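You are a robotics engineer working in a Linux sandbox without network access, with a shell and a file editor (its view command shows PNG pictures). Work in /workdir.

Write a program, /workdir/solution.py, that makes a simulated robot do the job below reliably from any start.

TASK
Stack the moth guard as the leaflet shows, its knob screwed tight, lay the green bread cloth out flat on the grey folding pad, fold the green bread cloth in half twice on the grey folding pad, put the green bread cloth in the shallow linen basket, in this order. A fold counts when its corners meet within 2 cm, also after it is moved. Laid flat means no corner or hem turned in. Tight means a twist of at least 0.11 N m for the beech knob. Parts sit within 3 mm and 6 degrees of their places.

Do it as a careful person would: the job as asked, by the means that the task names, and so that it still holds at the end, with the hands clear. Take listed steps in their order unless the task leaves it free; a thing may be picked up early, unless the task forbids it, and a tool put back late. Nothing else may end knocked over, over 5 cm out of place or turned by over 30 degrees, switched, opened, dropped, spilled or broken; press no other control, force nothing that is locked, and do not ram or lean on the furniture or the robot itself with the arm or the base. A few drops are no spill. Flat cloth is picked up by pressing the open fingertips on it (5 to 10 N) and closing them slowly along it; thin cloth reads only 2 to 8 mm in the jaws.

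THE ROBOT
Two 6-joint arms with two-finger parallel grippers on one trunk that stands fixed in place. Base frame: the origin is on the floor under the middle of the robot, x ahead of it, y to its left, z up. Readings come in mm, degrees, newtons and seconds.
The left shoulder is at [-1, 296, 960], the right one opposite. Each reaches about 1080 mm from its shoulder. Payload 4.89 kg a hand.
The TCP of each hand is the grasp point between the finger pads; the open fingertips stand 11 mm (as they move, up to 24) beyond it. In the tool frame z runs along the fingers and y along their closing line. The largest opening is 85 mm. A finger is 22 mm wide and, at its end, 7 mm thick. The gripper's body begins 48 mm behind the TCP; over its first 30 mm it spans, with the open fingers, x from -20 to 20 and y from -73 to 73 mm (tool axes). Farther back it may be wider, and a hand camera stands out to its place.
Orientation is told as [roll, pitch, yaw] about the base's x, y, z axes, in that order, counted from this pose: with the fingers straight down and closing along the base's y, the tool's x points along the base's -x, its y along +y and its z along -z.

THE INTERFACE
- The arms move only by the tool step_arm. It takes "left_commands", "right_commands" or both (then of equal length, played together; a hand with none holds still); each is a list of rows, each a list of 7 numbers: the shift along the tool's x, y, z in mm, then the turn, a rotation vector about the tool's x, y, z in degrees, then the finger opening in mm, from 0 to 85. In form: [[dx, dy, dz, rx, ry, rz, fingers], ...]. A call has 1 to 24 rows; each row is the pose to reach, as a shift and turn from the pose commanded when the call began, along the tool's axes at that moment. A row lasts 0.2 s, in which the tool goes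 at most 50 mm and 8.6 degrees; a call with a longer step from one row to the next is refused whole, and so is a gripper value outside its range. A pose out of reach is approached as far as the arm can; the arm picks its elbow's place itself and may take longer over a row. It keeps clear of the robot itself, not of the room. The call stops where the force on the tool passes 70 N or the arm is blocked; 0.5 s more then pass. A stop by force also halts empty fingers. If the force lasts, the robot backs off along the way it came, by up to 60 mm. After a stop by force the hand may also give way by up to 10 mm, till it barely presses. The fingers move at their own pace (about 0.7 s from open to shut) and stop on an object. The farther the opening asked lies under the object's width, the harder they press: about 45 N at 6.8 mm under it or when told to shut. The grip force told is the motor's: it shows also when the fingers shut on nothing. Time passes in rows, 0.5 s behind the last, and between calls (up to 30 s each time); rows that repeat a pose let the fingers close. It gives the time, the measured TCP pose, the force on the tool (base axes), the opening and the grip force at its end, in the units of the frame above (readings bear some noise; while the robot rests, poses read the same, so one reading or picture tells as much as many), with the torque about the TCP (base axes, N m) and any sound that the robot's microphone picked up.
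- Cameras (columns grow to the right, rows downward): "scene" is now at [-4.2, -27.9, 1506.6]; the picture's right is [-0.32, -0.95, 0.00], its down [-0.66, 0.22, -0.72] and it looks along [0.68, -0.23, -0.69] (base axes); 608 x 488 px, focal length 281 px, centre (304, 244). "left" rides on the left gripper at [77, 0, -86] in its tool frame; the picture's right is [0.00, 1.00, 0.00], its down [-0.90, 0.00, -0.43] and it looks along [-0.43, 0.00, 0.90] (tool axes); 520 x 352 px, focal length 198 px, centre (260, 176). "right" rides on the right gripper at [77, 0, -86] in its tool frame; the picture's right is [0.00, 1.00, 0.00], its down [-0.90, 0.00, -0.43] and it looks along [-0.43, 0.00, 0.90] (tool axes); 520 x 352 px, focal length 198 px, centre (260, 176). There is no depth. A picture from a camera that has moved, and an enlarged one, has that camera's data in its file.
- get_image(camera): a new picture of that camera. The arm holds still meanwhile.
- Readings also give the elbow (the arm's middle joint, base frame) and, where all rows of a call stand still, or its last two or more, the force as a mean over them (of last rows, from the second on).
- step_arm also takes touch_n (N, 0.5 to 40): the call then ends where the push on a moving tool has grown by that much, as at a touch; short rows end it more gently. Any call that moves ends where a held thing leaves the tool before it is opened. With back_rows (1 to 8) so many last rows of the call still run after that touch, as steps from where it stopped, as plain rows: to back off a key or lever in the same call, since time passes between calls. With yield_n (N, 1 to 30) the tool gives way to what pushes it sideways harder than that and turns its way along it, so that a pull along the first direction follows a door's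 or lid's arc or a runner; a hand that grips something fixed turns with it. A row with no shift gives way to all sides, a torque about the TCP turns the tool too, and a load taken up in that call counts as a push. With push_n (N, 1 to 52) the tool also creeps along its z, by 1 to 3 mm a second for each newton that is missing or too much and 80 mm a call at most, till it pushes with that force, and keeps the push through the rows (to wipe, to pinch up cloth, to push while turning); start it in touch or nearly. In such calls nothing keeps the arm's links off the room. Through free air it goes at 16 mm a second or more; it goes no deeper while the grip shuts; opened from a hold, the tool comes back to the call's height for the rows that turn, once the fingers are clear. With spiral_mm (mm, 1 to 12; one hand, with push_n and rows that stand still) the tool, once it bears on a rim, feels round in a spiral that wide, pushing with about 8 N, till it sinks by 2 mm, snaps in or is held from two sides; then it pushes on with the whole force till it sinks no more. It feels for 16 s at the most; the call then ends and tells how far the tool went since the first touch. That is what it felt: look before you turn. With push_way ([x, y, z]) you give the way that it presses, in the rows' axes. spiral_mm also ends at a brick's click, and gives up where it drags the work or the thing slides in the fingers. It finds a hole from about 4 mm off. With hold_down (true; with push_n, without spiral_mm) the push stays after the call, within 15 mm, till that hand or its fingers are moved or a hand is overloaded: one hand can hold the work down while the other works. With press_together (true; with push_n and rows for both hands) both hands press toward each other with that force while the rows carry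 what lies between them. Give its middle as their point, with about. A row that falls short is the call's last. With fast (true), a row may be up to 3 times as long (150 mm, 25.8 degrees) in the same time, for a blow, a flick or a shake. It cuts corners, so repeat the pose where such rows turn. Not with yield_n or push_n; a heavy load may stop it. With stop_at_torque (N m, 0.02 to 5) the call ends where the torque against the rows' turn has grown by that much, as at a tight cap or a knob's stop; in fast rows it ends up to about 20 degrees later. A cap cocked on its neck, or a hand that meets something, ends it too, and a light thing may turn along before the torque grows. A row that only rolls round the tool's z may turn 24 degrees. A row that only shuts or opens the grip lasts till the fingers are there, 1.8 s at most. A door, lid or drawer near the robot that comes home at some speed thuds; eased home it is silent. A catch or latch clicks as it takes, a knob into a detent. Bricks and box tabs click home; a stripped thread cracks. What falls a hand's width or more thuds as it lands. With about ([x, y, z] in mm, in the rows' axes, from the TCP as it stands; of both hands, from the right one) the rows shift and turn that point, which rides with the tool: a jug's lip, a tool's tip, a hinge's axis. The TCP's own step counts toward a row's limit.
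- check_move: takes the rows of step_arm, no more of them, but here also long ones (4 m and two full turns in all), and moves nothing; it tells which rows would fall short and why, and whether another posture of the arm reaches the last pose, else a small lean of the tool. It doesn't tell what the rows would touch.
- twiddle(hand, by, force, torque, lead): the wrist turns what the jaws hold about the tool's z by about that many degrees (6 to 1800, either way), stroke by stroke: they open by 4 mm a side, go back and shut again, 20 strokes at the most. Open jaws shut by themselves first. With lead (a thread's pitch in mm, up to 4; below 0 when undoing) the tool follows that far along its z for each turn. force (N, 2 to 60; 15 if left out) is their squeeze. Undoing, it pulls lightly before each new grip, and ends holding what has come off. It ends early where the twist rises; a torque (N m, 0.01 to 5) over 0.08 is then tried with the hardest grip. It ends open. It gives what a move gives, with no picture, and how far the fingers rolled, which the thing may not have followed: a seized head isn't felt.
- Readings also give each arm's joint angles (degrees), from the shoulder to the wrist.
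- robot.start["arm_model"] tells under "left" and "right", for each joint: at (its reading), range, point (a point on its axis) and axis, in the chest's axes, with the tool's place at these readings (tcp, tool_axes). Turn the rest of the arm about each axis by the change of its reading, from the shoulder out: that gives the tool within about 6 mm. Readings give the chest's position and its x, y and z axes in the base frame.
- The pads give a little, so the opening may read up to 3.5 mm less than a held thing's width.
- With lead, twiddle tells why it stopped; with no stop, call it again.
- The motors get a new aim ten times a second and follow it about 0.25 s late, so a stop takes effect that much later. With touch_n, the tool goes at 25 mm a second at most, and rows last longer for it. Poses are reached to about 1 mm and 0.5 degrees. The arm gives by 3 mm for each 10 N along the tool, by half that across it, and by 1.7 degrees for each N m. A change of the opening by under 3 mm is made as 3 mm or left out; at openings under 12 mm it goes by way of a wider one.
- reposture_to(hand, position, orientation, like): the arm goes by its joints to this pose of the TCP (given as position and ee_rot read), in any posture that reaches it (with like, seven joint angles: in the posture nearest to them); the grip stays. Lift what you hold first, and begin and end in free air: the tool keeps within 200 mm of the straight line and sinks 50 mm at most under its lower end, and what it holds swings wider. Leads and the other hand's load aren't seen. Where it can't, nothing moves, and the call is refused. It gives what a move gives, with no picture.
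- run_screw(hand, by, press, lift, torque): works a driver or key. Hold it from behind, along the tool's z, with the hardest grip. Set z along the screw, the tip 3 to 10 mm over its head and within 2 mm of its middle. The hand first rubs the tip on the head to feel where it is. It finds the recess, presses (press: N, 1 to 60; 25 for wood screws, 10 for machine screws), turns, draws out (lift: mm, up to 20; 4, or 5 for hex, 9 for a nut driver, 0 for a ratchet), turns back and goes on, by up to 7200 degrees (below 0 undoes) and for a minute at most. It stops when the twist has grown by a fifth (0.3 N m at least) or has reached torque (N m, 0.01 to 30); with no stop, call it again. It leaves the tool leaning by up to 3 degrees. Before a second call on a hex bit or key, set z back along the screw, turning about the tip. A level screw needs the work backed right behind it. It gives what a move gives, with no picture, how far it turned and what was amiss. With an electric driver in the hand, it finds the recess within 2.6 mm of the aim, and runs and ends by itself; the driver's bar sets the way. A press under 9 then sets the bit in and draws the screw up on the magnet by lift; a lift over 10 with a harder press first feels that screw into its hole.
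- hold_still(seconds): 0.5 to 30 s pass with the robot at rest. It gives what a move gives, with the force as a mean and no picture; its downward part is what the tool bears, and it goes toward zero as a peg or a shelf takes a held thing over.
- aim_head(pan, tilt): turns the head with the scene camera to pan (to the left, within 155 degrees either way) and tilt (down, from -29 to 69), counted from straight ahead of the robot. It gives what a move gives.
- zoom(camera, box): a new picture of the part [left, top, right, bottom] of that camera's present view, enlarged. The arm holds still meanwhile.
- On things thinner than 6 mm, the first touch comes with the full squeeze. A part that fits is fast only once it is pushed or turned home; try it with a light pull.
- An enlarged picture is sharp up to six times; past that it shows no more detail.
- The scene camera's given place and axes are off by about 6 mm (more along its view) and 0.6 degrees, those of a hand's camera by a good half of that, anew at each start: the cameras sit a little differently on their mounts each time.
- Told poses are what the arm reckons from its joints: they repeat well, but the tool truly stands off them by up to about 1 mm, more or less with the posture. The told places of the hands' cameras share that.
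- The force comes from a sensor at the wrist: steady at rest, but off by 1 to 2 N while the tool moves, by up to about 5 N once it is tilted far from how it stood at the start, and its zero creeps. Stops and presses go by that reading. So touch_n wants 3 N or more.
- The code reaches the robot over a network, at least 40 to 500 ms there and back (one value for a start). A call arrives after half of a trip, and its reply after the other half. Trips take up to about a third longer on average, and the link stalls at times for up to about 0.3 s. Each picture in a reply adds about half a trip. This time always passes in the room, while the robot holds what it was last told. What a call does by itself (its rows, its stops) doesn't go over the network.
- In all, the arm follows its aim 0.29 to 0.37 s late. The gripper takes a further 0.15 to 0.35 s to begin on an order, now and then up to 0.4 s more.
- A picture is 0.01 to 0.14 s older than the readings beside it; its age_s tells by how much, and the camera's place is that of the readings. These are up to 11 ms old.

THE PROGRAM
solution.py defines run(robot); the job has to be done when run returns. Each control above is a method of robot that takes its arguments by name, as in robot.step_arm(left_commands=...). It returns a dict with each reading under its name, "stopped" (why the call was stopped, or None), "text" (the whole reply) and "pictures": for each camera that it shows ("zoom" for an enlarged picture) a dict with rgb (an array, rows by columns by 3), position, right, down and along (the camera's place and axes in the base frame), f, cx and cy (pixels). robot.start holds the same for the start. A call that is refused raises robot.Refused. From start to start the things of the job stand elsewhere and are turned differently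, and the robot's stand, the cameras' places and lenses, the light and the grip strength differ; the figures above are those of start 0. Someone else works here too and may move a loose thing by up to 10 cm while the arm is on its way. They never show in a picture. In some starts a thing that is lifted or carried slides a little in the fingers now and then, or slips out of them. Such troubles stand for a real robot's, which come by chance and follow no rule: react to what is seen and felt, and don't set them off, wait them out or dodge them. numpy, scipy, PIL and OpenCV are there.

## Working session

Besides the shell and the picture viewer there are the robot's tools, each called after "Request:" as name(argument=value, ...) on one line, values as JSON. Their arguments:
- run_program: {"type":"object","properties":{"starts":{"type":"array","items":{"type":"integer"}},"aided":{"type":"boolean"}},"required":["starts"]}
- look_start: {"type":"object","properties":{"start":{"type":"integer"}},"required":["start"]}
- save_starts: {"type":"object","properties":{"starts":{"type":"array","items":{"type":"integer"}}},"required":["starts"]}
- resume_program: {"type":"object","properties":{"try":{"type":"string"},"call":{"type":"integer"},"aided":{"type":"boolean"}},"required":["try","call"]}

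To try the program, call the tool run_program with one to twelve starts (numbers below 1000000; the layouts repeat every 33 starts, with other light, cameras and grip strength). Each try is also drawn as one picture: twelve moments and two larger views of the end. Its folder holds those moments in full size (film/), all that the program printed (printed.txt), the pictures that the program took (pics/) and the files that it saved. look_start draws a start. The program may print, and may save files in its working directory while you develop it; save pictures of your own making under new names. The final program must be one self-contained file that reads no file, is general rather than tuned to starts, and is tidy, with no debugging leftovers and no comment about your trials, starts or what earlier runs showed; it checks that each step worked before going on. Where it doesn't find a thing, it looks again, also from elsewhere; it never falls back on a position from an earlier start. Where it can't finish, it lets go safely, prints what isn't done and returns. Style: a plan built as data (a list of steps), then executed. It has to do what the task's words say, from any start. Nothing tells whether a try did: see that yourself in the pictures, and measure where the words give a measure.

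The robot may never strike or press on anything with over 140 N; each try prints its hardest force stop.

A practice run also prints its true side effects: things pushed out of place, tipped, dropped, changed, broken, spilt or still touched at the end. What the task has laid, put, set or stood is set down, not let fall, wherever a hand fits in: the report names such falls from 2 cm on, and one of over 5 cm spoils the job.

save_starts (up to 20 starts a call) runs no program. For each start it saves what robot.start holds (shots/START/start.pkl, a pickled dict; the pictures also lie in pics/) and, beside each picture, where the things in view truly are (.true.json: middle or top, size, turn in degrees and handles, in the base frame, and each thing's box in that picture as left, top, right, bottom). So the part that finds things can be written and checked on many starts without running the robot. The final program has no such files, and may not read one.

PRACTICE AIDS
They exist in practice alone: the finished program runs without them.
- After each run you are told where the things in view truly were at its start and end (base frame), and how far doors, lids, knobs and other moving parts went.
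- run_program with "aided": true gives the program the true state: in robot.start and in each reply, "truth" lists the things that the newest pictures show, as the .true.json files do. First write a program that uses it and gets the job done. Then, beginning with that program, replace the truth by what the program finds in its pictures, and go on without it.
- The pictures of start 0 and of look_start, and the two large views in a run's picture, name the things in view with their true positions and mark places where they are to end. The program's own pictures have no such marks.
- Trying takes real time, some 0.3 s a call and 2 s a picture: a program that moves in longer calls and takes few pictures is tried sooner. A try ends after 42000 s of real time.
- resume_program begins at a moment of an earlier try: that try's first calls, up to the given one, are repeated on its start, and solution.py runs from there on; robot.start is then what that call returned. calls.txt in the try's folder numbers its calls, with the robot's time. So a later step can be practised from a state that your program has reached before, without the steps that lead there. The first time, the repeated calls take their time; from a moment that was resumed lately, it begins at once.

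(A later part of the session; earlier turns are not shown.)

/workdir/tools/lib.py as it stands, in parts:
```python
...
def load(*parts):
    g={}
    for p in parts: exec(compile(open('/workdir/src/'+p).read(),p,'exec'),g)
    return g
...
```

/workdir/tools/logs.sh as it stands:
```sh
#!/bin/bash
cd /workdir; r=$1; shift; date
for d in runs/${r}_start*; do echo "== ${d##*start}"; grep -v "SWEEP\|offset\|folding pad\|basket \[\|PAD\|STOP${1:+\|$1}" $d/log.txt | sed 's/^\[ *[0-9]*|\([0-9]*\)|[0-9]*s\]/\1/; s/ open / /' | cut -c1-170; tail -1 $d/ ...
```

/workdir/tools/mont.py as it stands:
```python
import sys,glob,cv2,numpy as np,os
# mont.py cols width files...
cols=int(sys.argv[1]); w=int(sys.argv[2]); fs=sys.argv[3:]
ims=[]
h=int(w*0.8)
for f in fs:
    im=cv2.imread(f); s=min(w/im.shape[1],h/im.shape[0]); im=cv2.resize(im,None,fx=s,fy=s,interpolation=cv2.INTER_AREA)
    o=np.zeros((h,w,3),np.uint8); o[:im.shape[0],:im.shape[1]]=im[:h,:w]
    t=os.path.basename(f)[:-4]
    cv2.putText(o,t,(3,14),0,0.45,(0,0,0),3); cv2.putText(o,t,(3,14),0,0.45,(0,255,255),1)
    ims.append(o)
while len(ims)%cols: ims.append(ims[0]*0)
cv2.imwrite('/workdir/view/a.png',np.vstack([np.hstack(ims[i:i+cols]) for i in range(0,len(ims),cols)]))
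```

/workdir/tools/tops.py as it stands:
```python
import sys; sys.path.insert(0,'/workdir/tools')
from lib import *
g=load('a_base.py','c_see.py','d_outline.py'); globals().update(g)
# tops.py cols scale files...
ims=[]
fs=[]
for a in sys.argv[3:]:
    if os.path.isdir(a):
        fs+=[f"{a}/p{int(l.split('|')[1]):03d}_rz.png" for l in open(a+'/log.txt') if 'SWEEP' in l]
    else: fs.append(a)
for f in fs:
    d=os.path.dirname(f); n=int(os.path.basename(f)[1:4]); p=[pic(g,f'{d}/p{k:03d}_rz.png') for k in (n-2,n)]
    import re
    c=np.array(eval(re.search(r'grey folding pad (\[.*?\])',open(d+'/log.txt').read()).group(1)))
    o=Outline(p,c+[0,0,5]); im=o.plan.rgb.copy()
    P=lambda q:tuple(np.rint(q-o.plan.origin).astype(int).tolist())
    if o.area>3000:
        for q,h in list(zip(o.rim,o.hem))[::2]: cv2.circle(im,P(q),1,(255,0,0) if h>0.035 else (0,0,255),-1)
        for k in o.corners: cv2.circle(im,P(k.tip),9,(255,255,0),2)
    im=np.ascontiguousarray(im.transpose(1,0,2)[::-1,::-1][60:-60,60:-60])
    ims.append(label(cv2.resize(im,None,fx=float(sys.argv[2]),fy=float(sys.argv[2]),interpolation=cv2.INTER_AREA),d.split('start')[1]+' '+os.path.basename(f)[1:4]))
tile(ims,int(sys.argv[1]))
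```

Request:
run_program(starts=[0,3,11,12,13,27,28,35], aided=true)

```text
start 0: the program crashed; ended at 192 s after 89 calls; force stops 0; side effects: lc cloth is still touched; picture: runs/018_start0/film.png
truly, at the start (base frame, mm): moth guard foot middle [761.0, -116.0, 822.0], turned -96.0 degrees; cedar ring middle [662.0, 85.0, 754.0], turned 116.0 degrees; lavender capsule middle [777.0, -36.0, 761.0], turned -61.0 degrees; cedar ring middle [609.0, -9.0, 754.0], turned -119.0 degrees; lavender capsule middle [892.0, 15.0, 761.0], turned -96.0 degrees; cedar ring middle [740.0, 32.0, 757.0], turned -96.0 degrees; lavender capsule middle [906.0, -79.0, 761.0], turned -84.0 degrees; cedar ring middle [674.0, -121.0, 757.0], turned 64.0 degrees; beech knob middle [835.0, -121.0, 763.0], turned -119.0 degrees; green bread cloth middle [778.0, -380.0, 767.0], its own corners [[874.0, -388.0, 757.0], [796.0, -458.0, 743.0], [716.0, -422.0, 754.0], [815.0, -299.0, 773.0]], 22% lying open; grey folding pad top [775.0, -399.0, 742.0], turned -96.0 degrees; basket top [708.0, -753.0, 747.0], turned -87.0 degrees; moth guard board middle [768.0, -51.0, 746.0], turned -96.0 degrees
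truly, at the end (base frame, mm): moth guard foot middle [761.0, -116.0, 822.0], turned -96.0 degrees; cedar ring middle [662.0, 85.0, 754.0], turned 116.0 degrees; lavender capsule middle [777.0, -36.0, 761.0], turned -61.0 degrees; cedar ring middle [609.0, -9.0, 754.0], turned -119.0 degrees; lavender capsule middle [892.0, 15.0, 761.0], turned -96.0 degrees; cedar ring middle [740.0, 32.0, 757.0], turned -96.0 degrees; lavender capsule middle [906.0, -79.0, 761.0], turned -84.0 degrees; cedar ring middle [674.0, -121.0, 757.0], turned 64.0 degrees; beech knob middle [835.0, -121.0, 763.0], turned -119.0 degrees; green bread cloth middle [778.0, -436.0, 763.0], its own corners [[685.0, -395.0, 743.0], [662.0, -378.0, 792.0], [806.0, -453.0, 744.0], [885.0, -527.0, 743.0]], 25% lying open; grey folding pad top [775.0, -399.0, 742.0], turned -96.0 degrees; moth guard leaflet middle [1064.0, -400.0, 875.0], turned -110.0 degrees; moth guard board middle [768.0, -51.0, 746.0], turned -96.0 degrees; shallow linen basket middle [708.0, -753.0, 764.0], turned -87.0 degrees
Traceback (most recent call last):
  File "solution.py", line 1444, in run
    C.pinch({h:C.bite(h,*C.corner_toward(o,pad.yaw+135*s),style) for h,s in C.SIDES.items()},style[1]); C.lay_square()
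                                                                                                        ~~~~~~~~~~~~^^
  File "solution.py", line 1313, in lay_square
    self.lay(pad.at(-25, 5) - (self.side / 2 - 25) * heading(pad.yaw + 5), pad.yaw + 5, self.side - 20, span)
    ~~~~~~~~^^^^^^^^^^^^^^^^^^^^^^^^^^^^^^^^^^^^^^^^^^^^^^^^^^^^^^^^^^^^^^^^^^^^^^^^^^^^^^^^^^^^^^^^^^^^^^^^^
  File "solution.py", line 1393, in g
    r=f(self,*a,**k); after(self,r,*a); return r
  File "solution.py", line 1250, in lay
    self.carry(*(self.abreast(end + length * (x * way + z * UP), span, facing) for x, z in arc), pace=30)
    ~~~~~~~~~~^^^^^^^^^^^^^^^^^^^^^^^^^^^^^^^^^^^^^^^^^^^^^^^^^^^^^^^^^^^^^^^^^^^^^^^^^^^^^^^^^^^^^^^^^^^
  File "solution.py", line 1154, in carry
    return self.body.travel(ways, **options)
           ~~~~~~~~~~~~~~~~^^^^^^^^^^^^^^^^^
  File "solution.py", line 265, in travel
    raise Miss("a hand did not reach its place")
<run_path>.Miss: a hand did not reach its place

During handling of the above exception, another exception occurred:

Traceback (most recent call last):
  File "solution.py", line 1453, in run
    if C.tip(h)[2]>room.z+40: C.carry({h:(pad.at(-60,0,400),0)},{h:(pad.at(-100,0,60),0)})
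                              ~~~~~~~^^^^^^^^^^^^^^^^^^^^^^^^^^^^^^^^^^^^^^^^^^^^^^^^^^^^^
  File "solution.py", line 1154, in carry
    return self.body.travel(ways, **options)
           ~~~~~~~~~~~~~~~~^^^^^^^^^^^^^^^^^
  File "solution.py", line 261, in travel
    reply = self.play({h: r[first:first + chunk] for h, r in rows.items()}, **options)
  File "solution.py", line 236, in play
    raise Miss(reply["stopped"])
<run_path>.Miss: stopped in row 21 (right hand): the held thing left the tool; the commanded pose is now the measured one

start 3: the program ran to its end; ended at 357 s after 172 calls; force stops 0; side effects: none; picture: runs/018_start3/film.png
truly, at the start (base frame, mm): moth guard foot middle [765.0, 62.0, 817.0], turned -87.0 degrees; cedar ring middle [629.0, 246.0, 752.0], turned -79.0 degrees; lavender capsule middle [803.0, 198.0, 758.0], turned 12.0 degrees; cedar ring middle [608.0, 138.0, 751.0], turned 63.0 degrees; lavender capsule middle [868.0, 216.0, 758.0], turned -87.0 degrees; cedar ring middle [718.0, 197.0, 754.0], turned -120.0 degrees; lavender capsule middle [889.0, 118.0, 758.0], turned -2.0 degrees; cedar ring middle [618.0, 2.0, 752.0], turned -161.0 degrees; beech knob middle [675.0, 118.0, 759.0], turned -96.0 degrees; green bread cloth middle [842.0, -200.0, 766.0], its own corners [[937.0, -162.0, 744.0], [870.0, -266.0, 740.0], [742.0, -251.0, 740.0], [854.0, -169.0, 771.0]], 20% lying open; grey folding pad top [824.0, -213.0, 739.0], turned -87.0 degrees; basket top [784.0, -616.0, 744.0], turned -72.0 degrees; moth guard board middle [761.0, 129.0, 743.0], turned -87.0 degrees; shallow linen basket middle [784.0, -616.0, 763.0], turned -72.0 degrees
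truly, at the end (base frame, mm): moth guard foot middle [765.0, 62.0, 817.0], turned -87.0 degrees; cedar ring middle [629.0, 246.0, 752.0], turned -79.0 degrees; lavender capsule middle [803.0, 198.0, 758.0], turned 12.0 degrees; cedar ring middle [608.0, 138.0, 751.0], turned 63.0 degrees; lavender capsule middle [868.0, 216.0, 758.0], turned -87.0 degrees; cedar ring middle [718.0, 197.0, 754.0], turned -120.0 degrees; lavender capsule middle [889.0, 118.0, 758.0], turned -2.0 degrees; cedar ring middle [618.0, 2.0, 752.0], turned -161.0 degrees; beech knob middle [675.0, 118.0, 759.0], turned -96.0 degrees; green bread cloth middle [786.0, -205.0, 745.0], its own corners [[595.0, -103.0, 755.0], [672.0, -407.0, 740.0], [1008.0, -324.0, 740.0], [845.0, -91.0, 740.0]], 77% lying open; grey folding pad top [824.0, -213.0, 739.0], turned -87.0 degrees; basket top [784.0, -616.0, 744.0], turned -72.0 degrees; moth guard leaflet middle [1136.0, -219.0, 872.0], turned -87.0 degrees

start 11: the program ran to its end; ended at 264 s after 114 calls; force stops 0; side effects: none; picture: runs/018_start11/film.png
truly, at the start (base frame, mm): moth guard foot middle [804.0, -21.0, 827.0], turned -86.0 degrees; cedar ring middle [652.0, 157.0, 755.0], turned 162.0 degrees; lavender capsule middle [834.0, 128.0, 761.0], turned -86.0 degrees; cedar ring middle [648.0, 53.0, 756.0], turned 2.0 degrees; lavender capsule middle [760.0, 56.0, 761.0], turned 78.0 degrees; cedar ring middle [939.0, 48.0, 757.0], turned -117.0 degrees; lavender capsule middle [858.0, 66.0, 761.0], turned -34.0 degrees; cedar ring middle [666.0, -44.0, 757.0], turned -56.0 degrees; beech knob middle [968.0, -34.0, 756.0], turned -100.0 degrees; green bread cloth middle [820.0, -290.0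, 761.0], its own corners [[949.0, -280.0, 743.0], [878.0, -359.0, 742.0], [701.0, -314.0, 742.0], [809.0, -113.0, 774.0]], 36% lying open; grey folding pad top [853.0, -299.0, 741.0], turned -87.0 degrees; basket top [782.0, -666.0, 746.0], turned -89.0 degrees; shallow linen basket middle [782.0, -666.0, 764.0], turned -89.0 degrees; moth guard board middle [800.0, 45.0, 745.0], turned -86.0 degrees
truly, at the end (base frame, mm): moth guard foot middle [804.0, -21.0, 827.0], turned -86.0 degrees; cedar ring middle [652.0, 157.0, 755.0], turned 162.0 degrees; lavender capsule middle [834.0, 128.0, 761.0], turned -86.0 degrees; cedar ring middle [648.0, 53.0, 756.0], turned 2.0 degrees; lavender capsule middle [760.0, 56.0, 761.0], turned 78.0 degrees; cedar ring middle [939.0, 48.0, 757.0], turned -117.0 degrees; lavender capsule middle [858.0, 66.0, 761.0], turned -34.0 degrees; cedar ring middle [666.0, -44.0, 757.0], turned -56.0 degrees; beech knob middle [968.0, -34.0, 756.0], turned -100.0 degrees; green bread cloth middle [803.0, -315.0, 764.0], its own corners [[742.0, -324.0, 742.0], [809.0, -369.0, 742.0], [743.0, -202.0, 751.0], [827.0, -252.0, 752.0]], 18% lying open; grey folding pad top [853.0, -299.0, 741.0], turned -87.0 degrees; basket top [782.0, -666.0, 746.0], turned -89.0 degrees; moth guard leaflet middle [1163.0, -202.0, 874.0], turned -84.0 degrees

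start 12: the program ran to its end; ended at 310 s after 164 calls; force stops 0; side effects: none; picture: runs/018_start12/film.png
truly, at the start (base frame, mm): moth guard foot middle [800.0, 90.0, 821.0], turned 15.0 degrees; cedar ring middle [627.0, 226.0, 758.0], turned -84.0 degrees; lavender capsule middle [785.0, 207.0, 762.0], turned -174.0 degrees; cedar ring middle [634.0, 146.0, 758.0], turned -84.0 degrees; lavender capsule middle [860.0, 249.0, 762.0], turned -84.0 degrees; cedar ring middle [706.0, 234.0, 758.0], turned -84.0 degrees; lavender capsule middle [897.0, 163.0, 762.0], turned -91.0 degrees; cedar ring middle [597.0, 65.0, 755.0], turned -109.0 degrees; beech knob middle [887.0, 79.0, 763.0], turned 101.0 degrees; green bread cloth middle [745.0, -182.0, 772.0], its own corners [[836.0, -133.0, 749.0], [761.0, -247.0, 744.0], [649.0, -241.0, 744.0], [786.0, -118.0, 767.0]], 20% lying open; grey folding pad top [826.0, -188.0, 743.0], turned -84.0 degrees; basket top [805.0, -564.0, 748.0], turned -88.0 degrees; moth guard board middle [751.0, 157.0, 747.0], turned -84.0 degrees; shallow linen basket middle [805.0, -564.0, 767.0], turned -88.0 degrees
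truly, at the end (base frame, mm): moth guard foot middle [800.0, 90.0, 821.0], turned 15.0 degrees; cedar ring middle [627.0, 226.0, 758.0], turned -84.0 degrees; lavender capsule middle [785.0, 207.0, 762.0], turned -174.0 degrees; cedar ring middle [634.0, 146.0, 758.0], turned -84.0 degrees; lavender capsule middle [860.0, 249.0, 762.0], turned -84.0 degrees; cedar ring middle [706.0, 234.0, 758.0], turned -84.0 degrees; lavender capsule middle [897.0, 163.0, 762.0], turned -91.0 degrees; cedar ring middle [597.0, 65.0, 755.0], turned -109.0 degrees; beech knob middle [887.0, 79.0, 763.0], turned 101.0 degrees; green bread cloth middle [782.0, -166.0, 750.0], its own corners [[837.0, 53.0, 753.0], [629.0, -36.0, 748.0], [688.0, -377.0, 744.0], [1009.0, -263.0, 744.0]], 77% lying open; grey folding pad top [826.0, -188.0, 743.0], turned -84.0 degrees; basket top [805.0, -564.0, 748.0], turned -88.0 degrees; moth guard leaflet middle [1127.0, -154.0, 876.0], turned -74.0 degrees

start 13: the program ran to its end; ended at 246 s after 116 calls; force stops 0; side effects: none; picture: runs/018_start13/film.png
truly, at the start (base frame, mm): moth guard foot middle [784.0, -60.0, 827.0], turned -85.0 degrees; cedar ring middle [644.0, 95.0, 754.0], turned -72.0 degrees; lavender capsule middle [811.0, 87.0, 758.0], turned -139.0 degrees; cedar ring middle [624.0, 1.0, 752.0], turned -102.0 degrees; lavender capsule middle [907.0, 109.0, 758.0], turned 1.0 degrees; cedar ring middle [734.0, 90.0, 754.0], turned -85.0 degrees; lavender capsule middle [890.0, 25.0, 758.0], turned -85.0 degrees; cedar ring middle [701.0, -74.0, 754.0], turned -150.0 degrees; beech knob middle [892.0, -55.0, 760.0], turned -85.0 degrees; green bread cloth middle [874.0, -309.0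, 762.0], its own corners [[961.0, -269.0, 741.0], [915.0, -359.0, 738.0], [772.0, -381.0, 738.0], [871.0, -215.0, 781.0]], 23% lying open; grey folding pad top [854.0, -330.0, 738.0], turned -85.0 degrees; basket top [812.0, -706.0, 743.0], turned -92.0 degrees; moth guard board middle [778.0, 10.0, 742.0], turned -85.0 degrees; shallow linen basket middle [812.0, -706.0, 762.0], turned -92.0 degrees
truly, at the end (base frame, mm): moth guard foot middle [784.0, -60.0, 827.0], turned -85.0 degrees; cedar ring middle [644.0, 95.0, 754.0], turned -72.0 degrees; lavender capsule middle [811.0, 87.0, 758.0], turned -139.0 degrees; cedar ring middle [624.0, 1.0, 752.0], turned -102.0 degrees; lavender capsule middle [907.0, 109.0, 758.0], turned 1.0 degrees; cedar ring middle [734.0, 90.0, 754.0], turned -85.0 degrees; lavender capsule middle [890.0, 25.0, 758.0], turned -85.0 degrees; cedar ring middle [701.0, -74.0, 754.0], turned -150.0 degrees; beech knob middle [892.0, -55.0, 760.0], turned -85.0 degrees; green bread cloth middle [774.0, -323.0, 742.0], its own corners [[673.0, -169.0, 752.0], [827.0, -121.0, 742.0], [994.0, -438.0, 738.0], [685.0, -532.0, 738.0]], 76% lying open; grey folding pad top [854.0, -330.0, 738.0], turned -85.0 degrees; basket top [812.0, -706.0, 743.0], turned -92.0 degrees; moth guard leaflet middle [1120.0, -214.0, 870.0], turned -68.0 degrees

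start 27: the program crashed; ended at 162 s after 75 calls; force stops 0; side effects: none; picture: runs/018_start27/film.png
truly, at the start (base frame, mm): moth guard foot middle [790.0, 21.0, 820.0], turned -86.0 degrees; cedar ring middle [631.0, 175.0, 750.0], turned -127.0 degrees; lavender capsule middle [820.0, 174.0, 754.0], turned -86.0 degrees; cedar ring middle [691.0, 71.0, 750.0], turned -113.0 degrees; lavender capsule middle [896.0, 179.0, 754.0], turned -86.0 degrees; cedar ring middle [788.0, 106.0, 750.0], turned -155.0 degrees; lavender capsule middle [899.0, 66.0, 754.0], turned 37.0 degrees; cedar ring middle [638.0, -43.0, 748.0], turned -70.0 degrees; beech knob middle [925.0, -2.0, 756.0], turned -64.0 degrees; green bread cloth middle [851.0, -245.0, 759.0], its own corners [[944.0, -223.0, 736.0], [878.0, -313.0, 736.0], [752.0, -289.0, 736.0], [835.0, -169.0, 784.0]], 23% lying open; grey folding pad top [853.0, -252.0, 735.0], turned -86.0 degrees; basket top [809.0, -629.0, 739.0], turned -90.0 degrees; shallow linen basket middle [809.0, -629.0, 756.0], turned -90.0 degrees; moth guard board middle [785.0, 89.0, 739.0], turned -86.0 degrees
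truly, at the end (base frame, mm): moth guard foot middle [789.0, 21.0, 820.0], turned -86.0 degrees; cedar ring middle [631.0, 175.0, 750.0], turned -127.0 degrees; lavender capsule middle [820.0, 174.0, 754.0], turned -86.0 degrees; cedar ring middle [691.0, 71.0, 750.0], turned -113.0 degrees; lavender capsule middle [896.0, 178.0, 754.0], turned -86.0 degrees; cedar ring middle [788.0, 106.0, 750.0], turned -155.0 degrees; cedar ring middle [631.0, -48.0, 747.0], turned -73.0 degrees; green bread cloth middle [730.0, -260.0, 741.0], its own corners [[701.0, -17.0, 750.0], [866.0, -222.0, 742.0], [733.0, -509.0, 768.0], [835.0, -231.0, 736.0]], 38% lying open; grey folding pad top [853.0, -252.0, 735.0], turned -86.0 degrees; basket top [807.0, -638.0, 739.0], turned -88.0 degrees; shallow linen basket middle [807.0, -638.0, 756.0], turned -88.0 degrees; moth guard board middle [785.0, 89.0, 739.0], turned -86.0 degrees
Traceback (most recent call last):
  File "solution.py", line 1442, in run
    if fresh: C.spread(style)
              ~~~~~~~~^^^^^^^
  File "solution.py", line 1309, in spread
    self.lay_square()
    ~~~~~~~~~~~~~~~^^
  File "solution.py", line 1313, in lay_square
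    self.lay(pad.at(-25, 5) - (self.side / 2 - 25) * heading(pad.yaw + 5), pad.yaw + 5, self.side - 20, span)
    ~~~~~~~~^^^^^^^^^^^^^^^^^^^^^^^^^^^^^^^^^^^^^^^^^^^^^^^^^^^^^^^^^^^^^^^^^^^^^^^^^^^^^^^^^^^^^^^^^^^^^^^^^
  File "solution.py", line 1393, in g
    r=f(self,*a,**k); after(self,r,*a); return r
  File "solution.py", line 1250, in lay
    self.carry(*(self.abreast(end + length * (x * way + z * UP), span, facing) for x, z in arc), pace=30)
    ~~~~~~~~~~^^^^^^^^^^^^^^^^^^^^^^^^^^^^^^^^^^^^^^^^^^^^^^^^^^^^^^^^^^^^^^^^^^^^^^^^^^^^^^^^^^^^^^^^^^^
  File "solution.py", line 1154, in carry
    return self.body.travel(ways, **options)
           ~~~~~~~~~~~~~~~~^^^^^^^^^^^^^^^^^
  File "solution.py", line 265, in travel
    raise Miss("a hand did not reach its place")
<run_path>.Miss: a hand did not reach its place

During handling of the above exception, another exception occurred:

Traceback (most recent call last):
  File "solution.py", line 1454, in run
    C.release(*HANDS); room.park(*HANDS); o=C.overview(); fresh=truth(b,'green bread cloth')[0]['lies_open']<0.55
    ~~~~~~~~~^^^^^^^^
  File "solution.py", line 1268, in release
    body.travel({h: [(None, None, 40), (body.aim[h][0] + 60 * UP, None, None)] for h in hands}, pace=20)
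    ~~~~~~~~~~~^^^^^^^^^^^^^^^^^^^^^^^^^^^^^^^^^^^^^^^^^^^^^^^^^^^^^^^^^^^^^^^^^^^^^^^^^^^^^^^^^^^^^^^^^
  File "solution.py", line 265, in travel
    raise Miss("a hand did not reach its place")
<run_path>.Miss: a hand did not reach its place

start 28: the program ran to its end; ended at 290 s after 125 calls; force stops 0; side effects: none; picture: runs/018_start28/film.png
truly, at the start (base frame, mm): moth guard foot middle [812.0, 92.0, 835.0], turned -5.0 degrees; cedar ring middle [659.0, 278.0, 764.0], turned -59.0 degrees; lavender capsule middle [878.0, 241.0, 770.0], turned 170.0 degrees; cedar ring middle [707.0, 161.0, 766.0], turned -3.0 degrees; lavender capsule middle [823.0, 173.0, 770.0], turned 21.0 degrees; cedar ring middle [750.0, 244.0, 766.0], turned -87.0 degrees; lavender capsule middle [903.0, 175.0, 770.0], turned -87.0 degrees; cedar ring middle [671.0, 55.0, 766.0], turned 104.0 degrees; beech knob middle [905.0, 107.0, 771.0], turned -65.0 degrees; green bread cloth middle [893.0, -160.0, 774.0], its own corners [[987.0, -129.0, 770.0], [934.0, -227.0, 751.0], [779.0, -188.0, 751.0], [915.0, -20.0, 751.0]], 23% lying open; grey folding pad top [856.0, -178.0, 750.0], turned -87.0 degrees; basket top [809.0, -562.0, 755.0], turned -83.0 degrees; moth guard board middle [791.0, 164.0, 754.0], turned -87.0 degrees
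truly, at the end (base frame, mm): moth guard foot middle [812.0, 92.0, 835.0], turned -5.0 degrees; cedar ring middle [659.0, 278.0, 764.0], turned -59.0 degrees; lavender capsule middle [878.0, 241.0, 770.0], turned 170.0 degrees; cedar ring middle [707.0, 161.0, 766.0], turned -3.0 degrees; lavender capsule middle [823.0, 173.0, 770.0], turned 21.0 degrees; cedar ring middle [750.0, 244.0, 766.0], turned -87.0 degrees; lavender capsule middle [903.0, 175.0, 770.0], turned -87.0 degrees; cedar ring middle [671.0, 55.0, 766.0], turned 104.0 degrees; beech knob middle [905.0, 107.0, 771.0], turned -65.0 degrees; green bread cloth middle [819.0, -184.0, 753.0], its own corners [[987.0, 4.0, 751.0], [663.0, -16.0, 751.0], [699.0, -362.0, 751.0], [973.0, -341.0, 751.0]], 91% lying open; grey folding pad top [856.0, -178.0, 750.0], turned -87.0 degrees; basket top [809.0, -562.0, 755.0], turned -83.0 degrees; moth guard leaflet middle [1161.0, -125.0, 883.0], turned -82.0 degrees

start 35: the program ran to its end; ended at 254 s after 117 calls; force stops 0; side effects: none; picture: runs/018_start35/film.png
truly, at the start (base frame, mm): moth guard foot middle [757.0, -121.0, 828.0], turned -97.0 degrees; cedar ring middle [661.0, 95.0, 756.0], turned -42.0 degrees; lavender capsule middle [757.0, -31.0, 763.0], turned 110.0 degrees; cedar ring middle [687.0, -37.0, 759.0], turned 77.0 degrees; lavender capsule middle [888.0, 20.0, 763.0], turned -97.0 degrees; cedar ring middle [740.0, 38.0, 759.0], turned -97.0 degrees; lavender capsule middle [879.0, -60.0, 763.0], turned -97.0 degrees; cedar ring middle [640.0, -157.0, 759.0], turned 170.0 degrees; beech knob middle [865.0, -139.0, 765.0], turned -97.0 degrees; green bread cloth middle [723.0, -377.0,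 768.0], its own corners [[824.0, -370.0, 745.0], [741.0, -442.0, 744.0], [617.0, -384.0, 744.0], [751.0, -319.0, 774.0]], 22% lying open; basket top [654.0, -794.0, 748.0], turned -97.0 degrees; shallow linen basket middle [654.0, -794.0, 765.0], turned -97.0 degrees
truly, at the end (base frame, mm): moth guard foot middle [757.0, -121.0, 828.0], turned -97.0 degrees; cedar ring middle [661.0, 95.0, 756.0], turned -42.0 degrees; lavender capsule middle [757.0, -31.0, 763.0], turned 110.0 degrees; cedar ring middle [687.0, -37.0, 759.0], turned 77.0 degrees; lavender capsule middle [888.0, 20.0, 763.0], turned -97.0 degrees; cedar ring middle [740.0, 38.0, 759.0], turned -97.0 degrees; lavender capsule middle [879.0, -60.0, 763.0], turned -97.0 degrees; cedar ring middle [640.0, -157.0, 759.0], turned 170.0 degrees; beech knob middle [865.0, -139.0, 765.0], turned -97.0 degrees; green bread cloth middle [688.0, -426.0, 749.0], its own corners [[568.0, -203.0, 744.0], [892.0, -320.0, 759.0], [778.0, -658.0, 746.0], [602.0, -508.0, 749.0]], 78% lying open; grey folding pad top [770.0, -399.0, 743.0], turned -97.0 degrees; basket top [654.0, -794.0, 748.0], turned -97.0 degrees
```

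```bash
cd /workdir && tools/logs.sh 018; grep -h STOP runs/018_*/log.txt | cut -c1-200
```

```text
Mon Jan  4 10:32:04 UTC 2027
== 0
21 STYLE ('square', 40, -4) fresh
37 took 238 0.10  l:1/23 w2.0 g4.9 r:3/61 w5.2 g28.1
49 took 375 0.12  l:1/23 w2.0 g4.5 r:3/53 w2.0 g45.0
52 stretch 461 0.21  l:1/22 w2.0 g5.1 r:3/42 w1.6 g44.5
54 laid 0.40  l:1/23 w2.0 g4.9 r:3/45 w1.6 g44.6
63 pinched 0.44  l:1/22 w2.0 g5.1 r:2/15 w2.4 g45.2
66 stretch 310 0.11  l:1/28 w2.8 g7.4 r:2/15 w2.4 g44.9
69 laid 0.61  l:1/30 w2.0 g4.8 r:2/13 w2.4 g44.5
76 END 0.64 [[40,2,3],[-160,171,1],[-183,-171,1],[138,-83,1]]
76 STYLE ('square', 40, -4) 
83 pinched 0.62  l:1/23 w2.8 g45.3 r:2/16 w2.0 g11.9
86 stretch 286 0.16  l:1/26 w2.8 g45.2 r:2/20 w1.6 g11.0
87 SHORT left hand out of reach, approa row 6 (row 6: joint 3 at its end (1 is at the shoulder); short by 13.0 mm and 3.0 degrees)
87 MISS a hand did not reach its place
88 end 0.14 [[145,265,147],[141,181,349],[165,-131,330],[160,-61,43]] l:1/19 w2.8 g44.6 r:2/21 w1.6 g10.8
[1040|89|192s
== 11
21 STYLE ('square', 40, -4) fresh
37 took 277 0.13  l:0/10 w1.9 g7.3 r:2/169 w1.9 g23.4
49 took 421 0.09  l:0/9 w1.9 g6.5 r:2/22 w1.9 g23.8
52 stretch 461 0.19  l:0/9 w1.9 g7.0 r:2/23 w1.9 g23.8
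54 laid 0.34  l:0/8 w1.9 g7.0 r:2/23 w1.9 g23.2
63 pinched 0.35  l:0/9 w1.9 g7.5 r:1/22 w4.0 g3.1
66 stretch 328 0.11  l:0/9 w1.9 g6.8 r:1/34 w2.4 g23.9
69 laid 0.72  l:0/10 w1.9 g7.0 r:1/27 w2.4 g23.8
76 END 0.72 [[-176,169,5],[-152,-146,7],[77,-181,2],[92,176,2]]
76 STYLE ('square', 40, 6) 
83 pinched 0.71  l:0/24 w2.4 g24.3 r:1/40 w3.5 g5.6
86 stretch 332 0.12  l:0/29 w2.4 g23.5 r:1/50 w3.5 g6.3
89 laid 0.75  l:0/25 w2.4 g23.3 r:1/21 w4.0 g6.5
96 END 0.78 [[-214,159,2],[-163,-154,8],[66,-236,2],[112,128,2]]
96 STYLE ('square', 30, 6) 
103 pinched 0.77  l:0/25 w2.4 g24.0 r:1/18 w4.0 g6.6
105 MISS the cloth has slipped from the jaws
106 end 0.13 [[-17,184,347],[-45,325,148],[-134,209,9],[-41,276,112]] l:0/31 w2.4 g23.9 r:0/346 w0.8 g0.1
[1194|114|264s
== 12
21 STYLE ('square', 40, 6) fresh
51 took 178 0.13  l:0/25 w3.6 g3.4 r:3/57 w10.8 g27.7
63 took 410 0.09  l:0/26 w3.6 g3.1 r:2/35 w1.9 g4.4
66 stretch 461 0.12  l:0/25 w3.6 g3.4 r:2/32 w1.9 g4.6
68 laid 0.38  l:0/28 w3.6 g3.2 r:2/33 w1.9 g5.0
76 MISS the cloth has slipped from the jaws
77 end 0.39 [[-188,190,10],[-111,-60,0],[137,-204,0],[-159,-100,2]] l:0/28 w3.6 g3.2 r:1/32 w0.0 g21.8
83 STYLE ('across', 40, 8) fresh
90 MISS the cloth has slipped from the jaws
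91 end 0.38 [[-168,184,2],[-116,-80,0],[150,-215,0],[-150,-129,2]] r:1/91 w0.0 g1.9
97 STYLE ('square', 40, -4) fresh
125 took 332 0.14  l:1/29 w1.9 g30.0 r:3/119 w2.4 g10.0
137 took 379 0.13  l:1/29 w1.9 g29.7 r:3/33 w1.9 g11.2
140 stretch 461 0.23  l:1/26 w1.9 g29.5 r:3/31 w1.9 g11.4
142 laid 0.43  l:1/27 w1.9 g30.0 r:3/32 w1.9 g11.4
151 pinched 0.43  l:1/28 w1.9 g30.0 r:2/17 w2.4 g29.7
154 stretch 299 0.11  l:1/27 w1.9 g30.1 r:2/18 w2.4 g29.4
157 laid 0.75  l:1/26 w1.9 g29.6 r:2/19 w2.4 g30.0
164 END 0.77 [[35,238,10],[-182,171,4],[-159,-174,0],[173,-94,0]]
[1590|164|309s
== 13
21 STYLE ('square', 40, -4) fresh
37 took 226 0.13  l:0/37 w1.5 g34.5 r:3/131 w2.8 g34.5
49 took 395 0.09  l:0/37 w1.5 g35.3 r:2/15 w2.4 g35.1
52 stretch 461 0.19  l:0/37 w1.5 g35.0 r:2/15 w2.4 g35.0
54 laid 0.37  l:0/37 w1.5 g34.9 r:2/15 w2.4 g34.6
63 pinched 0.41  l:0/37 w1.5 g35.6 r:3/14 w4.3 g34.6
66 stretch 285 0.12  l:0/36 w1.5 g35.7 r:3/12 w4.3 g35.1
69 laid 0.69  l:0/37 w1.5 g35.0 r:3/13 w2.4 g34.6
76 END 0.72 [[-195,154,0],[-2,140,0],[172,-111,1],[-166,-163,12]]
76 STYLE ('square', 30, 6) 
83 pinched 0.71  l:0/14 w3.6 g9.8 r:3/18 w3.2 g4.9
86 stretch 320 0.11  l:0/19 w3.6 g9.3 r:3/22 w2.8 g4.3
89 laid 0.76  l:0/19 w3.6 g9.9 r:3/21 w2.8 g4.4
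96 END 0.80 [[-179,166,14],[2,206,3],[174,-102,0],[-166,-186,0]]
96 STYLE ('square', 40, -4) 
103 pinched 0.78  l:0/18 w3.6 g34.8 r:3/3 w2.4 g35.0
106 stretch 340 0.12  l:0/26 w3.2 g34.3 r:3/3 w2.0 g34.7
109 laid 0.71  l:0/25 w3.2 g34.8 r:3/2 w2.0 g34.8
116 END 0.76 [[-162,177,14],[-4,211,4],[134,-119,0],[-182,-186,0]]
[1163|116|245s
== 27
26 STYLE ('square', 30, 6) fresh
42 took 190 0.12  l:0/42 w2.8 g2.3 r:3/106 w4.5 g9.7
54 took 381 0.09  l:0/42 w2.1 g29.4 r:2/29 w2.1 g29.6
57 stretch 461 0.13  l:0/41 w2.1 g29.8 r:2/31 w2.1 g29.8
59 laid 0.36  l:0/42 w2.1 g30.0 r:2/32 w2.1 g29.6
68 pinched 0.36  l:0/42 w2.1 g29.4 r:2/32 w2.8 g7.0
71 stretch 458 0.13  l:0/42 w2.1 g29.7 r:2/29 w2.8 g6.9
73 MISS a hand did not reach its place
74 end 0.33 [[-197,234,60],[16,26,8],[-125,-248,68],[-16,20,2]] l:0/42 w2.4 g29.1 r:2/30 w10.1 g26.0
[ 881|74|158s
== 28
22 STYLE ('across', 40, 8) fresh
37 SHORT right hand out of reach, appro row 2 (row 2: joint 3 at its end (1 is at the shoulder); short by 11.0 mm and 0.0 degrees)
45 took 318 0.13  l:1/14 w2.4 g7.1 r:3/98 w8.4 g36.3
57 took 410 0.15  l:1/14 w2.4 g7.0 r:3/15 w1.5 g42.8
60 stretch 461 0.22  l:1/13 w2.4 g7.4 r:3/15 w1.5 g42.8
62 laid 0.44  l:1/13 w2.4 g6.9 r:3/18 w1.5 g42.6
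72 pinched 0.43  l:1/13 w2.4 g7.4 r:2/31 w2.4 g42.6
75 stretch 312 0.14  l:1/14 w2.9 g7.2 r:2/54 w2.4 g42.7
78 laid 0.62  l:1/14 w2.4 g7.1 r:2/53 w2.4 g42.6
85 END 0.66 [[49,159,1],[-186,163,15],[-206,-138,1],[5,-184,1]]
85 STYLE ('across', 40, 8) 
92 pinched 0.67  l:1/11 w2.0 g43.1 r:2/15 w3.3 g11.6
95 stretch 272 0.12  l:1/16 w2.4 g42.5 r:2/23 w3.3 g11.4
98 laid 0.87  l:1/15 w2.0 g42.9 r:2/16 w3.3 g10.7
105 END 0.88 [[147,164,1],[-201,136,1],[-148,-162,1],[116,-182,1]]
105 STYLE ('square', 40, -4) 
112 pinched 0.87  l:1/16 w3.3 g11.7 r:2/28 w11.7 g39.6
115 stretch 311 0.11  l:1/15 w2.9 g11.3 r:2/29 w2.9 g4.1
118 laid 0.89  l:1/16 w2.9 g10.6 r:2/18 w2.4 g42.5
125 END 0.91 [[142,173,1],[-182,170,1],[-165,-178,1],[110,-171,1]]
[1289|125|288s
== 3
21 STYLE ('across', 40, 8) fresh
37 took 217 0.13  l:1/26 w1.6 g40.6 r:3/48 w4.8 g40.6
49 took 397 0.13  l:1/26 w1.6 g40.9 r:3/26 w1.6 g40.6
52 stretch 461 0.22  l:1/26 w1.6 g40.7 r:3/23 w1.6 g41.3
54 laid 0.45  l:1/27 w1.6 g40.7 r:3/23 w1.6 g41.3
64 pinched 0.52  l:1/27 w1.6 g40.3 r:2/10 w1.6 g0.6
65 MISS the cloth has slipped from the jaws
66 end 0.16 [[-20,146,126],[-44,154,381],[-76,152,94],[-10,41,0]] l:1/27 w1.6 g40.7 r:1/282 w0.0 g33.1
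73 STYLE ('square', 40, -4) fresh
97 took 232 0.11  l:0/22 w2.9 g9.9 r:1/86 w3.6 g10.5
115 took 320 0.09  l:0/22 w2.9 g10.6 r:2/91 w3.6 g9.4
133 took 341 0.10  l:0/22 w1.6 g40.5 r:2/87 w3.6 g9.2
145 took 407 0.09  l:0/21 w1.6 g40.8 r:2/45 w1.9 g19.0
148 stretch 461 0.14  l:0/21 w1.6 g40.6 r:2/44 w1.9 g18.9
150 laid 0.42  l:0/21 w1.6 g41.1 r:2/45 w1.9 g19.4
159 pinched 0.39  l:0/21 w1.6 g41.0 r:1/13 w2.9 g5.9
162 stretch 319 0.11  l:0/20 w1.6 g40.9 r:1/14 w2.9 g5.8
165 laid 0.72  l:0/22 w1.6 g40.6 r:1/14 w2.9 g6.2
172 END 0.77 [[-223,127,15],[-162,-181,0],[178,-115,0],[28,126,0]]
[2097|172|357s
== 35
22 STYLE ('square', 30, 6) fresh
38 took 215 0.14  l:0/16 w1.7 g15.2 r:3/67 w6.1 g14.1
50 took 391 0.10  l:0/17 w1.7 g14.5 r:2/16 w2.0 g2.9
53 stretch 461 0.17  l:0/17 w1.7 g14.4 r:2/14 w2.0 g3.0
55 laid 0.33  l:0/17 w1.7 g15.0 r:2/12 w2.0 g2.8
64 pinched 0.34  l:0/17 w1.7 g14.5 r:3/34 w3.1 g3.9
67 stretch 307 0.12  l:0/17 w1.7 g14.1 r:3/51 w2.7 g3.0
70 laid 0.64  l:0/18 w1.7 g14.5 r:3/18 w2.7 g3.0
77 END 0.64 [[-174,168,8],[14,192,13],[97,-154,2],[-157,-146,1]]
77 STYLE ('square', 30, 6) 
84 pinched 0.64  l:0/20 w2.0 g22.9 r:3/37 w2.4 g23.0
87 stretch 346 0.10  l:0/22 w2.0 g22.8 r:3/71 w2.4 g22.7
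90 laid 0.70  l:0/21 w2.0 g22.6 r:3/47 w2.4 g22.4
97 END 0.72 [[-183,175,4],[45,149,16],[55,-206,1],[-195,-154,1]]
97 STYLE ('square', 40, -4) 
104 pinched 0.70  l:0/16 w2.4 g23.2 r:3/19 w6.1 g22.4
107 stretch 332 0.12  l:0/14 w2.4 g22.9 r:3/38 w3.1 g22.4
110 laid 0.74  l:0/14 w2.4 g22.6 r:3/37 w3.1 g22.3
117 END 0.78 [[-221,169,1],[114,87,16],[36,-262,3],[-155,-131,6]]
[1172|117|253s
[1040|89|192s] STOP step_arm stopped in row 21 (right hand): the held thing left the tool; the commanded pose is now the measured one
```

```bash
cd /workdir && python3 tools/tops.py 8 0.42 runs/018_start{3,12,13,28,35}
```

```text
(no output)
```

View /workdir/view/a.png

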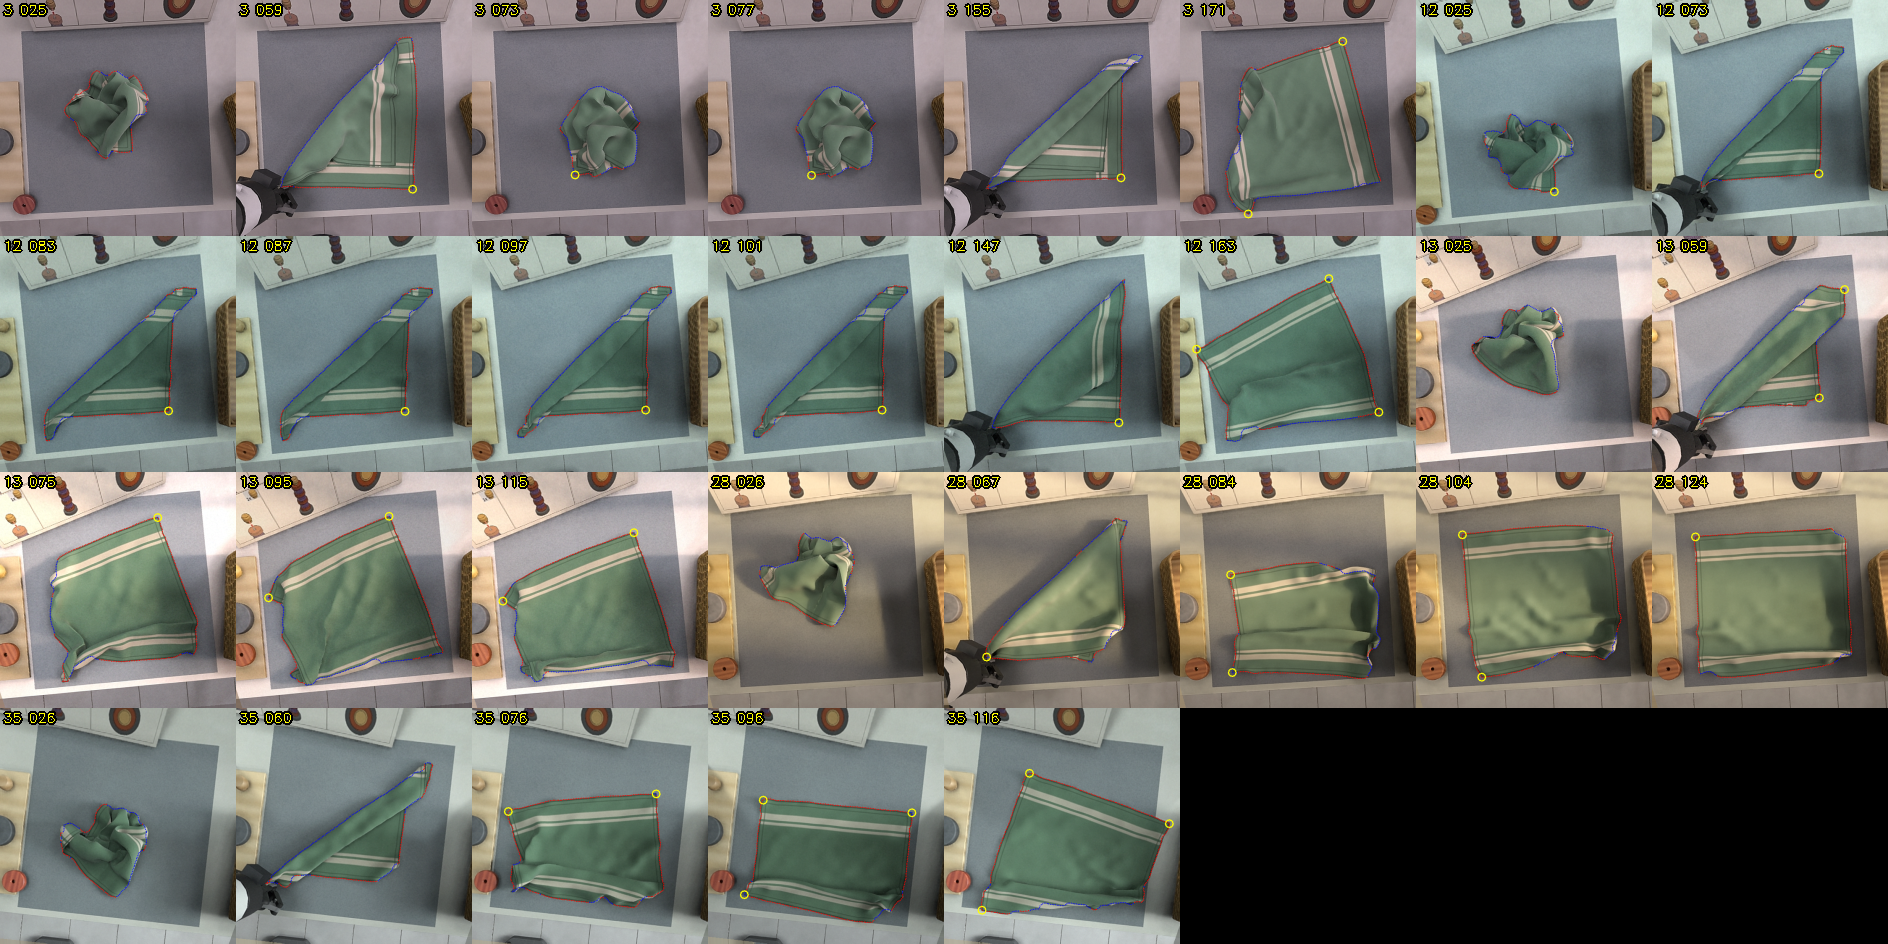

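```bash
cd /workdir && python3 tools/mont.py 5 380 runs/018_start13/p{066,069,083,086,089}_sz.png runs/018_start35/p{067,070,084,087,090}_sz.png runs/018_start28/p{092,095,098,115,118}_sz.png
```

```text
(no output)
```

View /workdir/view/a.png

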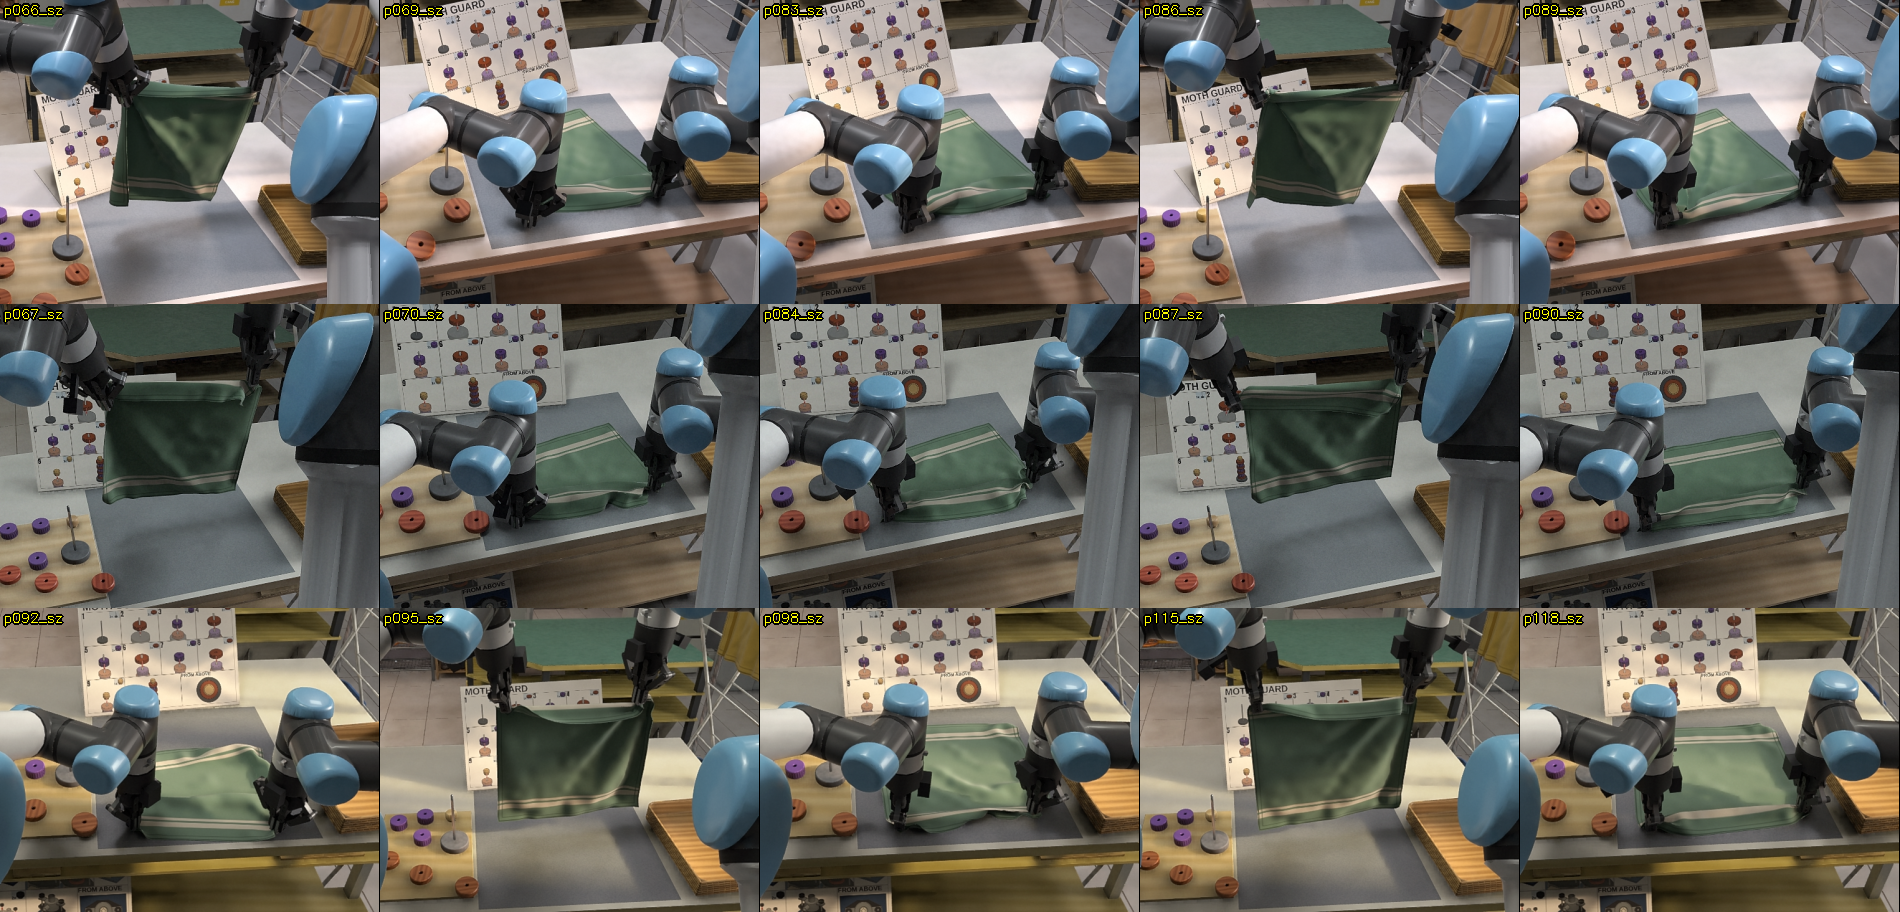

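```bash
cd /workdir && python3 tools/tops.py 3 1.0 runs/018_start13/p095_rz.png runs/018_start12/p163_rz.png runs/018_start3/p171_rz.png runs/018_start28/p104_rz.png runs/018_start11/p095_rz.png runs/018_start0/p075_rz.png; python3 -c "import mujoco" ; python3 -c "import numba"; which gcc g++ cc; grep -h "bread cloth" -A22 runs/018_start28/p124_rz.json | head -0; python3 -c "
import json
t=json.load(open('runs/018_start28/p124_rz.json'))['truth']
print([x for x in t if 'cloth' in x['name']])"
```

```text
[{'name': 'green bread cloth', 'centre': [819.0, -184.0, 753.0], 'corners': [[987.0, 4.0, 751.0], [659.0, -16.0, 768.0], [699.0, -362.0, 751.0], [984.0, -354.0, 753.0]], 'top_z': 778.0, 'own_corners': [[987.0, 4.0, 751.0], [663.0, -16.0, 751.0], [699.0, -362.0, 751.0], [973.0, -341.0, 751.0]], 'lies_open': 0.91}]Traceback (most recent call last):
  File "<string>", line 1, in <module>
    import numba
ModuleNotFoundError: No module named 'numba'
which: no gcc in (/usr/local/sbin:/usr/local/bin:/usr/sbin:/usr/bin:/sbin:/bin)
which: no g++ in (/usr/local/sbin:/usr/local/bin:/usr/sbin:/usr/bin:/sbin:/bin)
which: no cc in (/usr/local/sbin:/usr/local/bin:/usr/sbin:/usr/bin:/sbin:/bin)
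```

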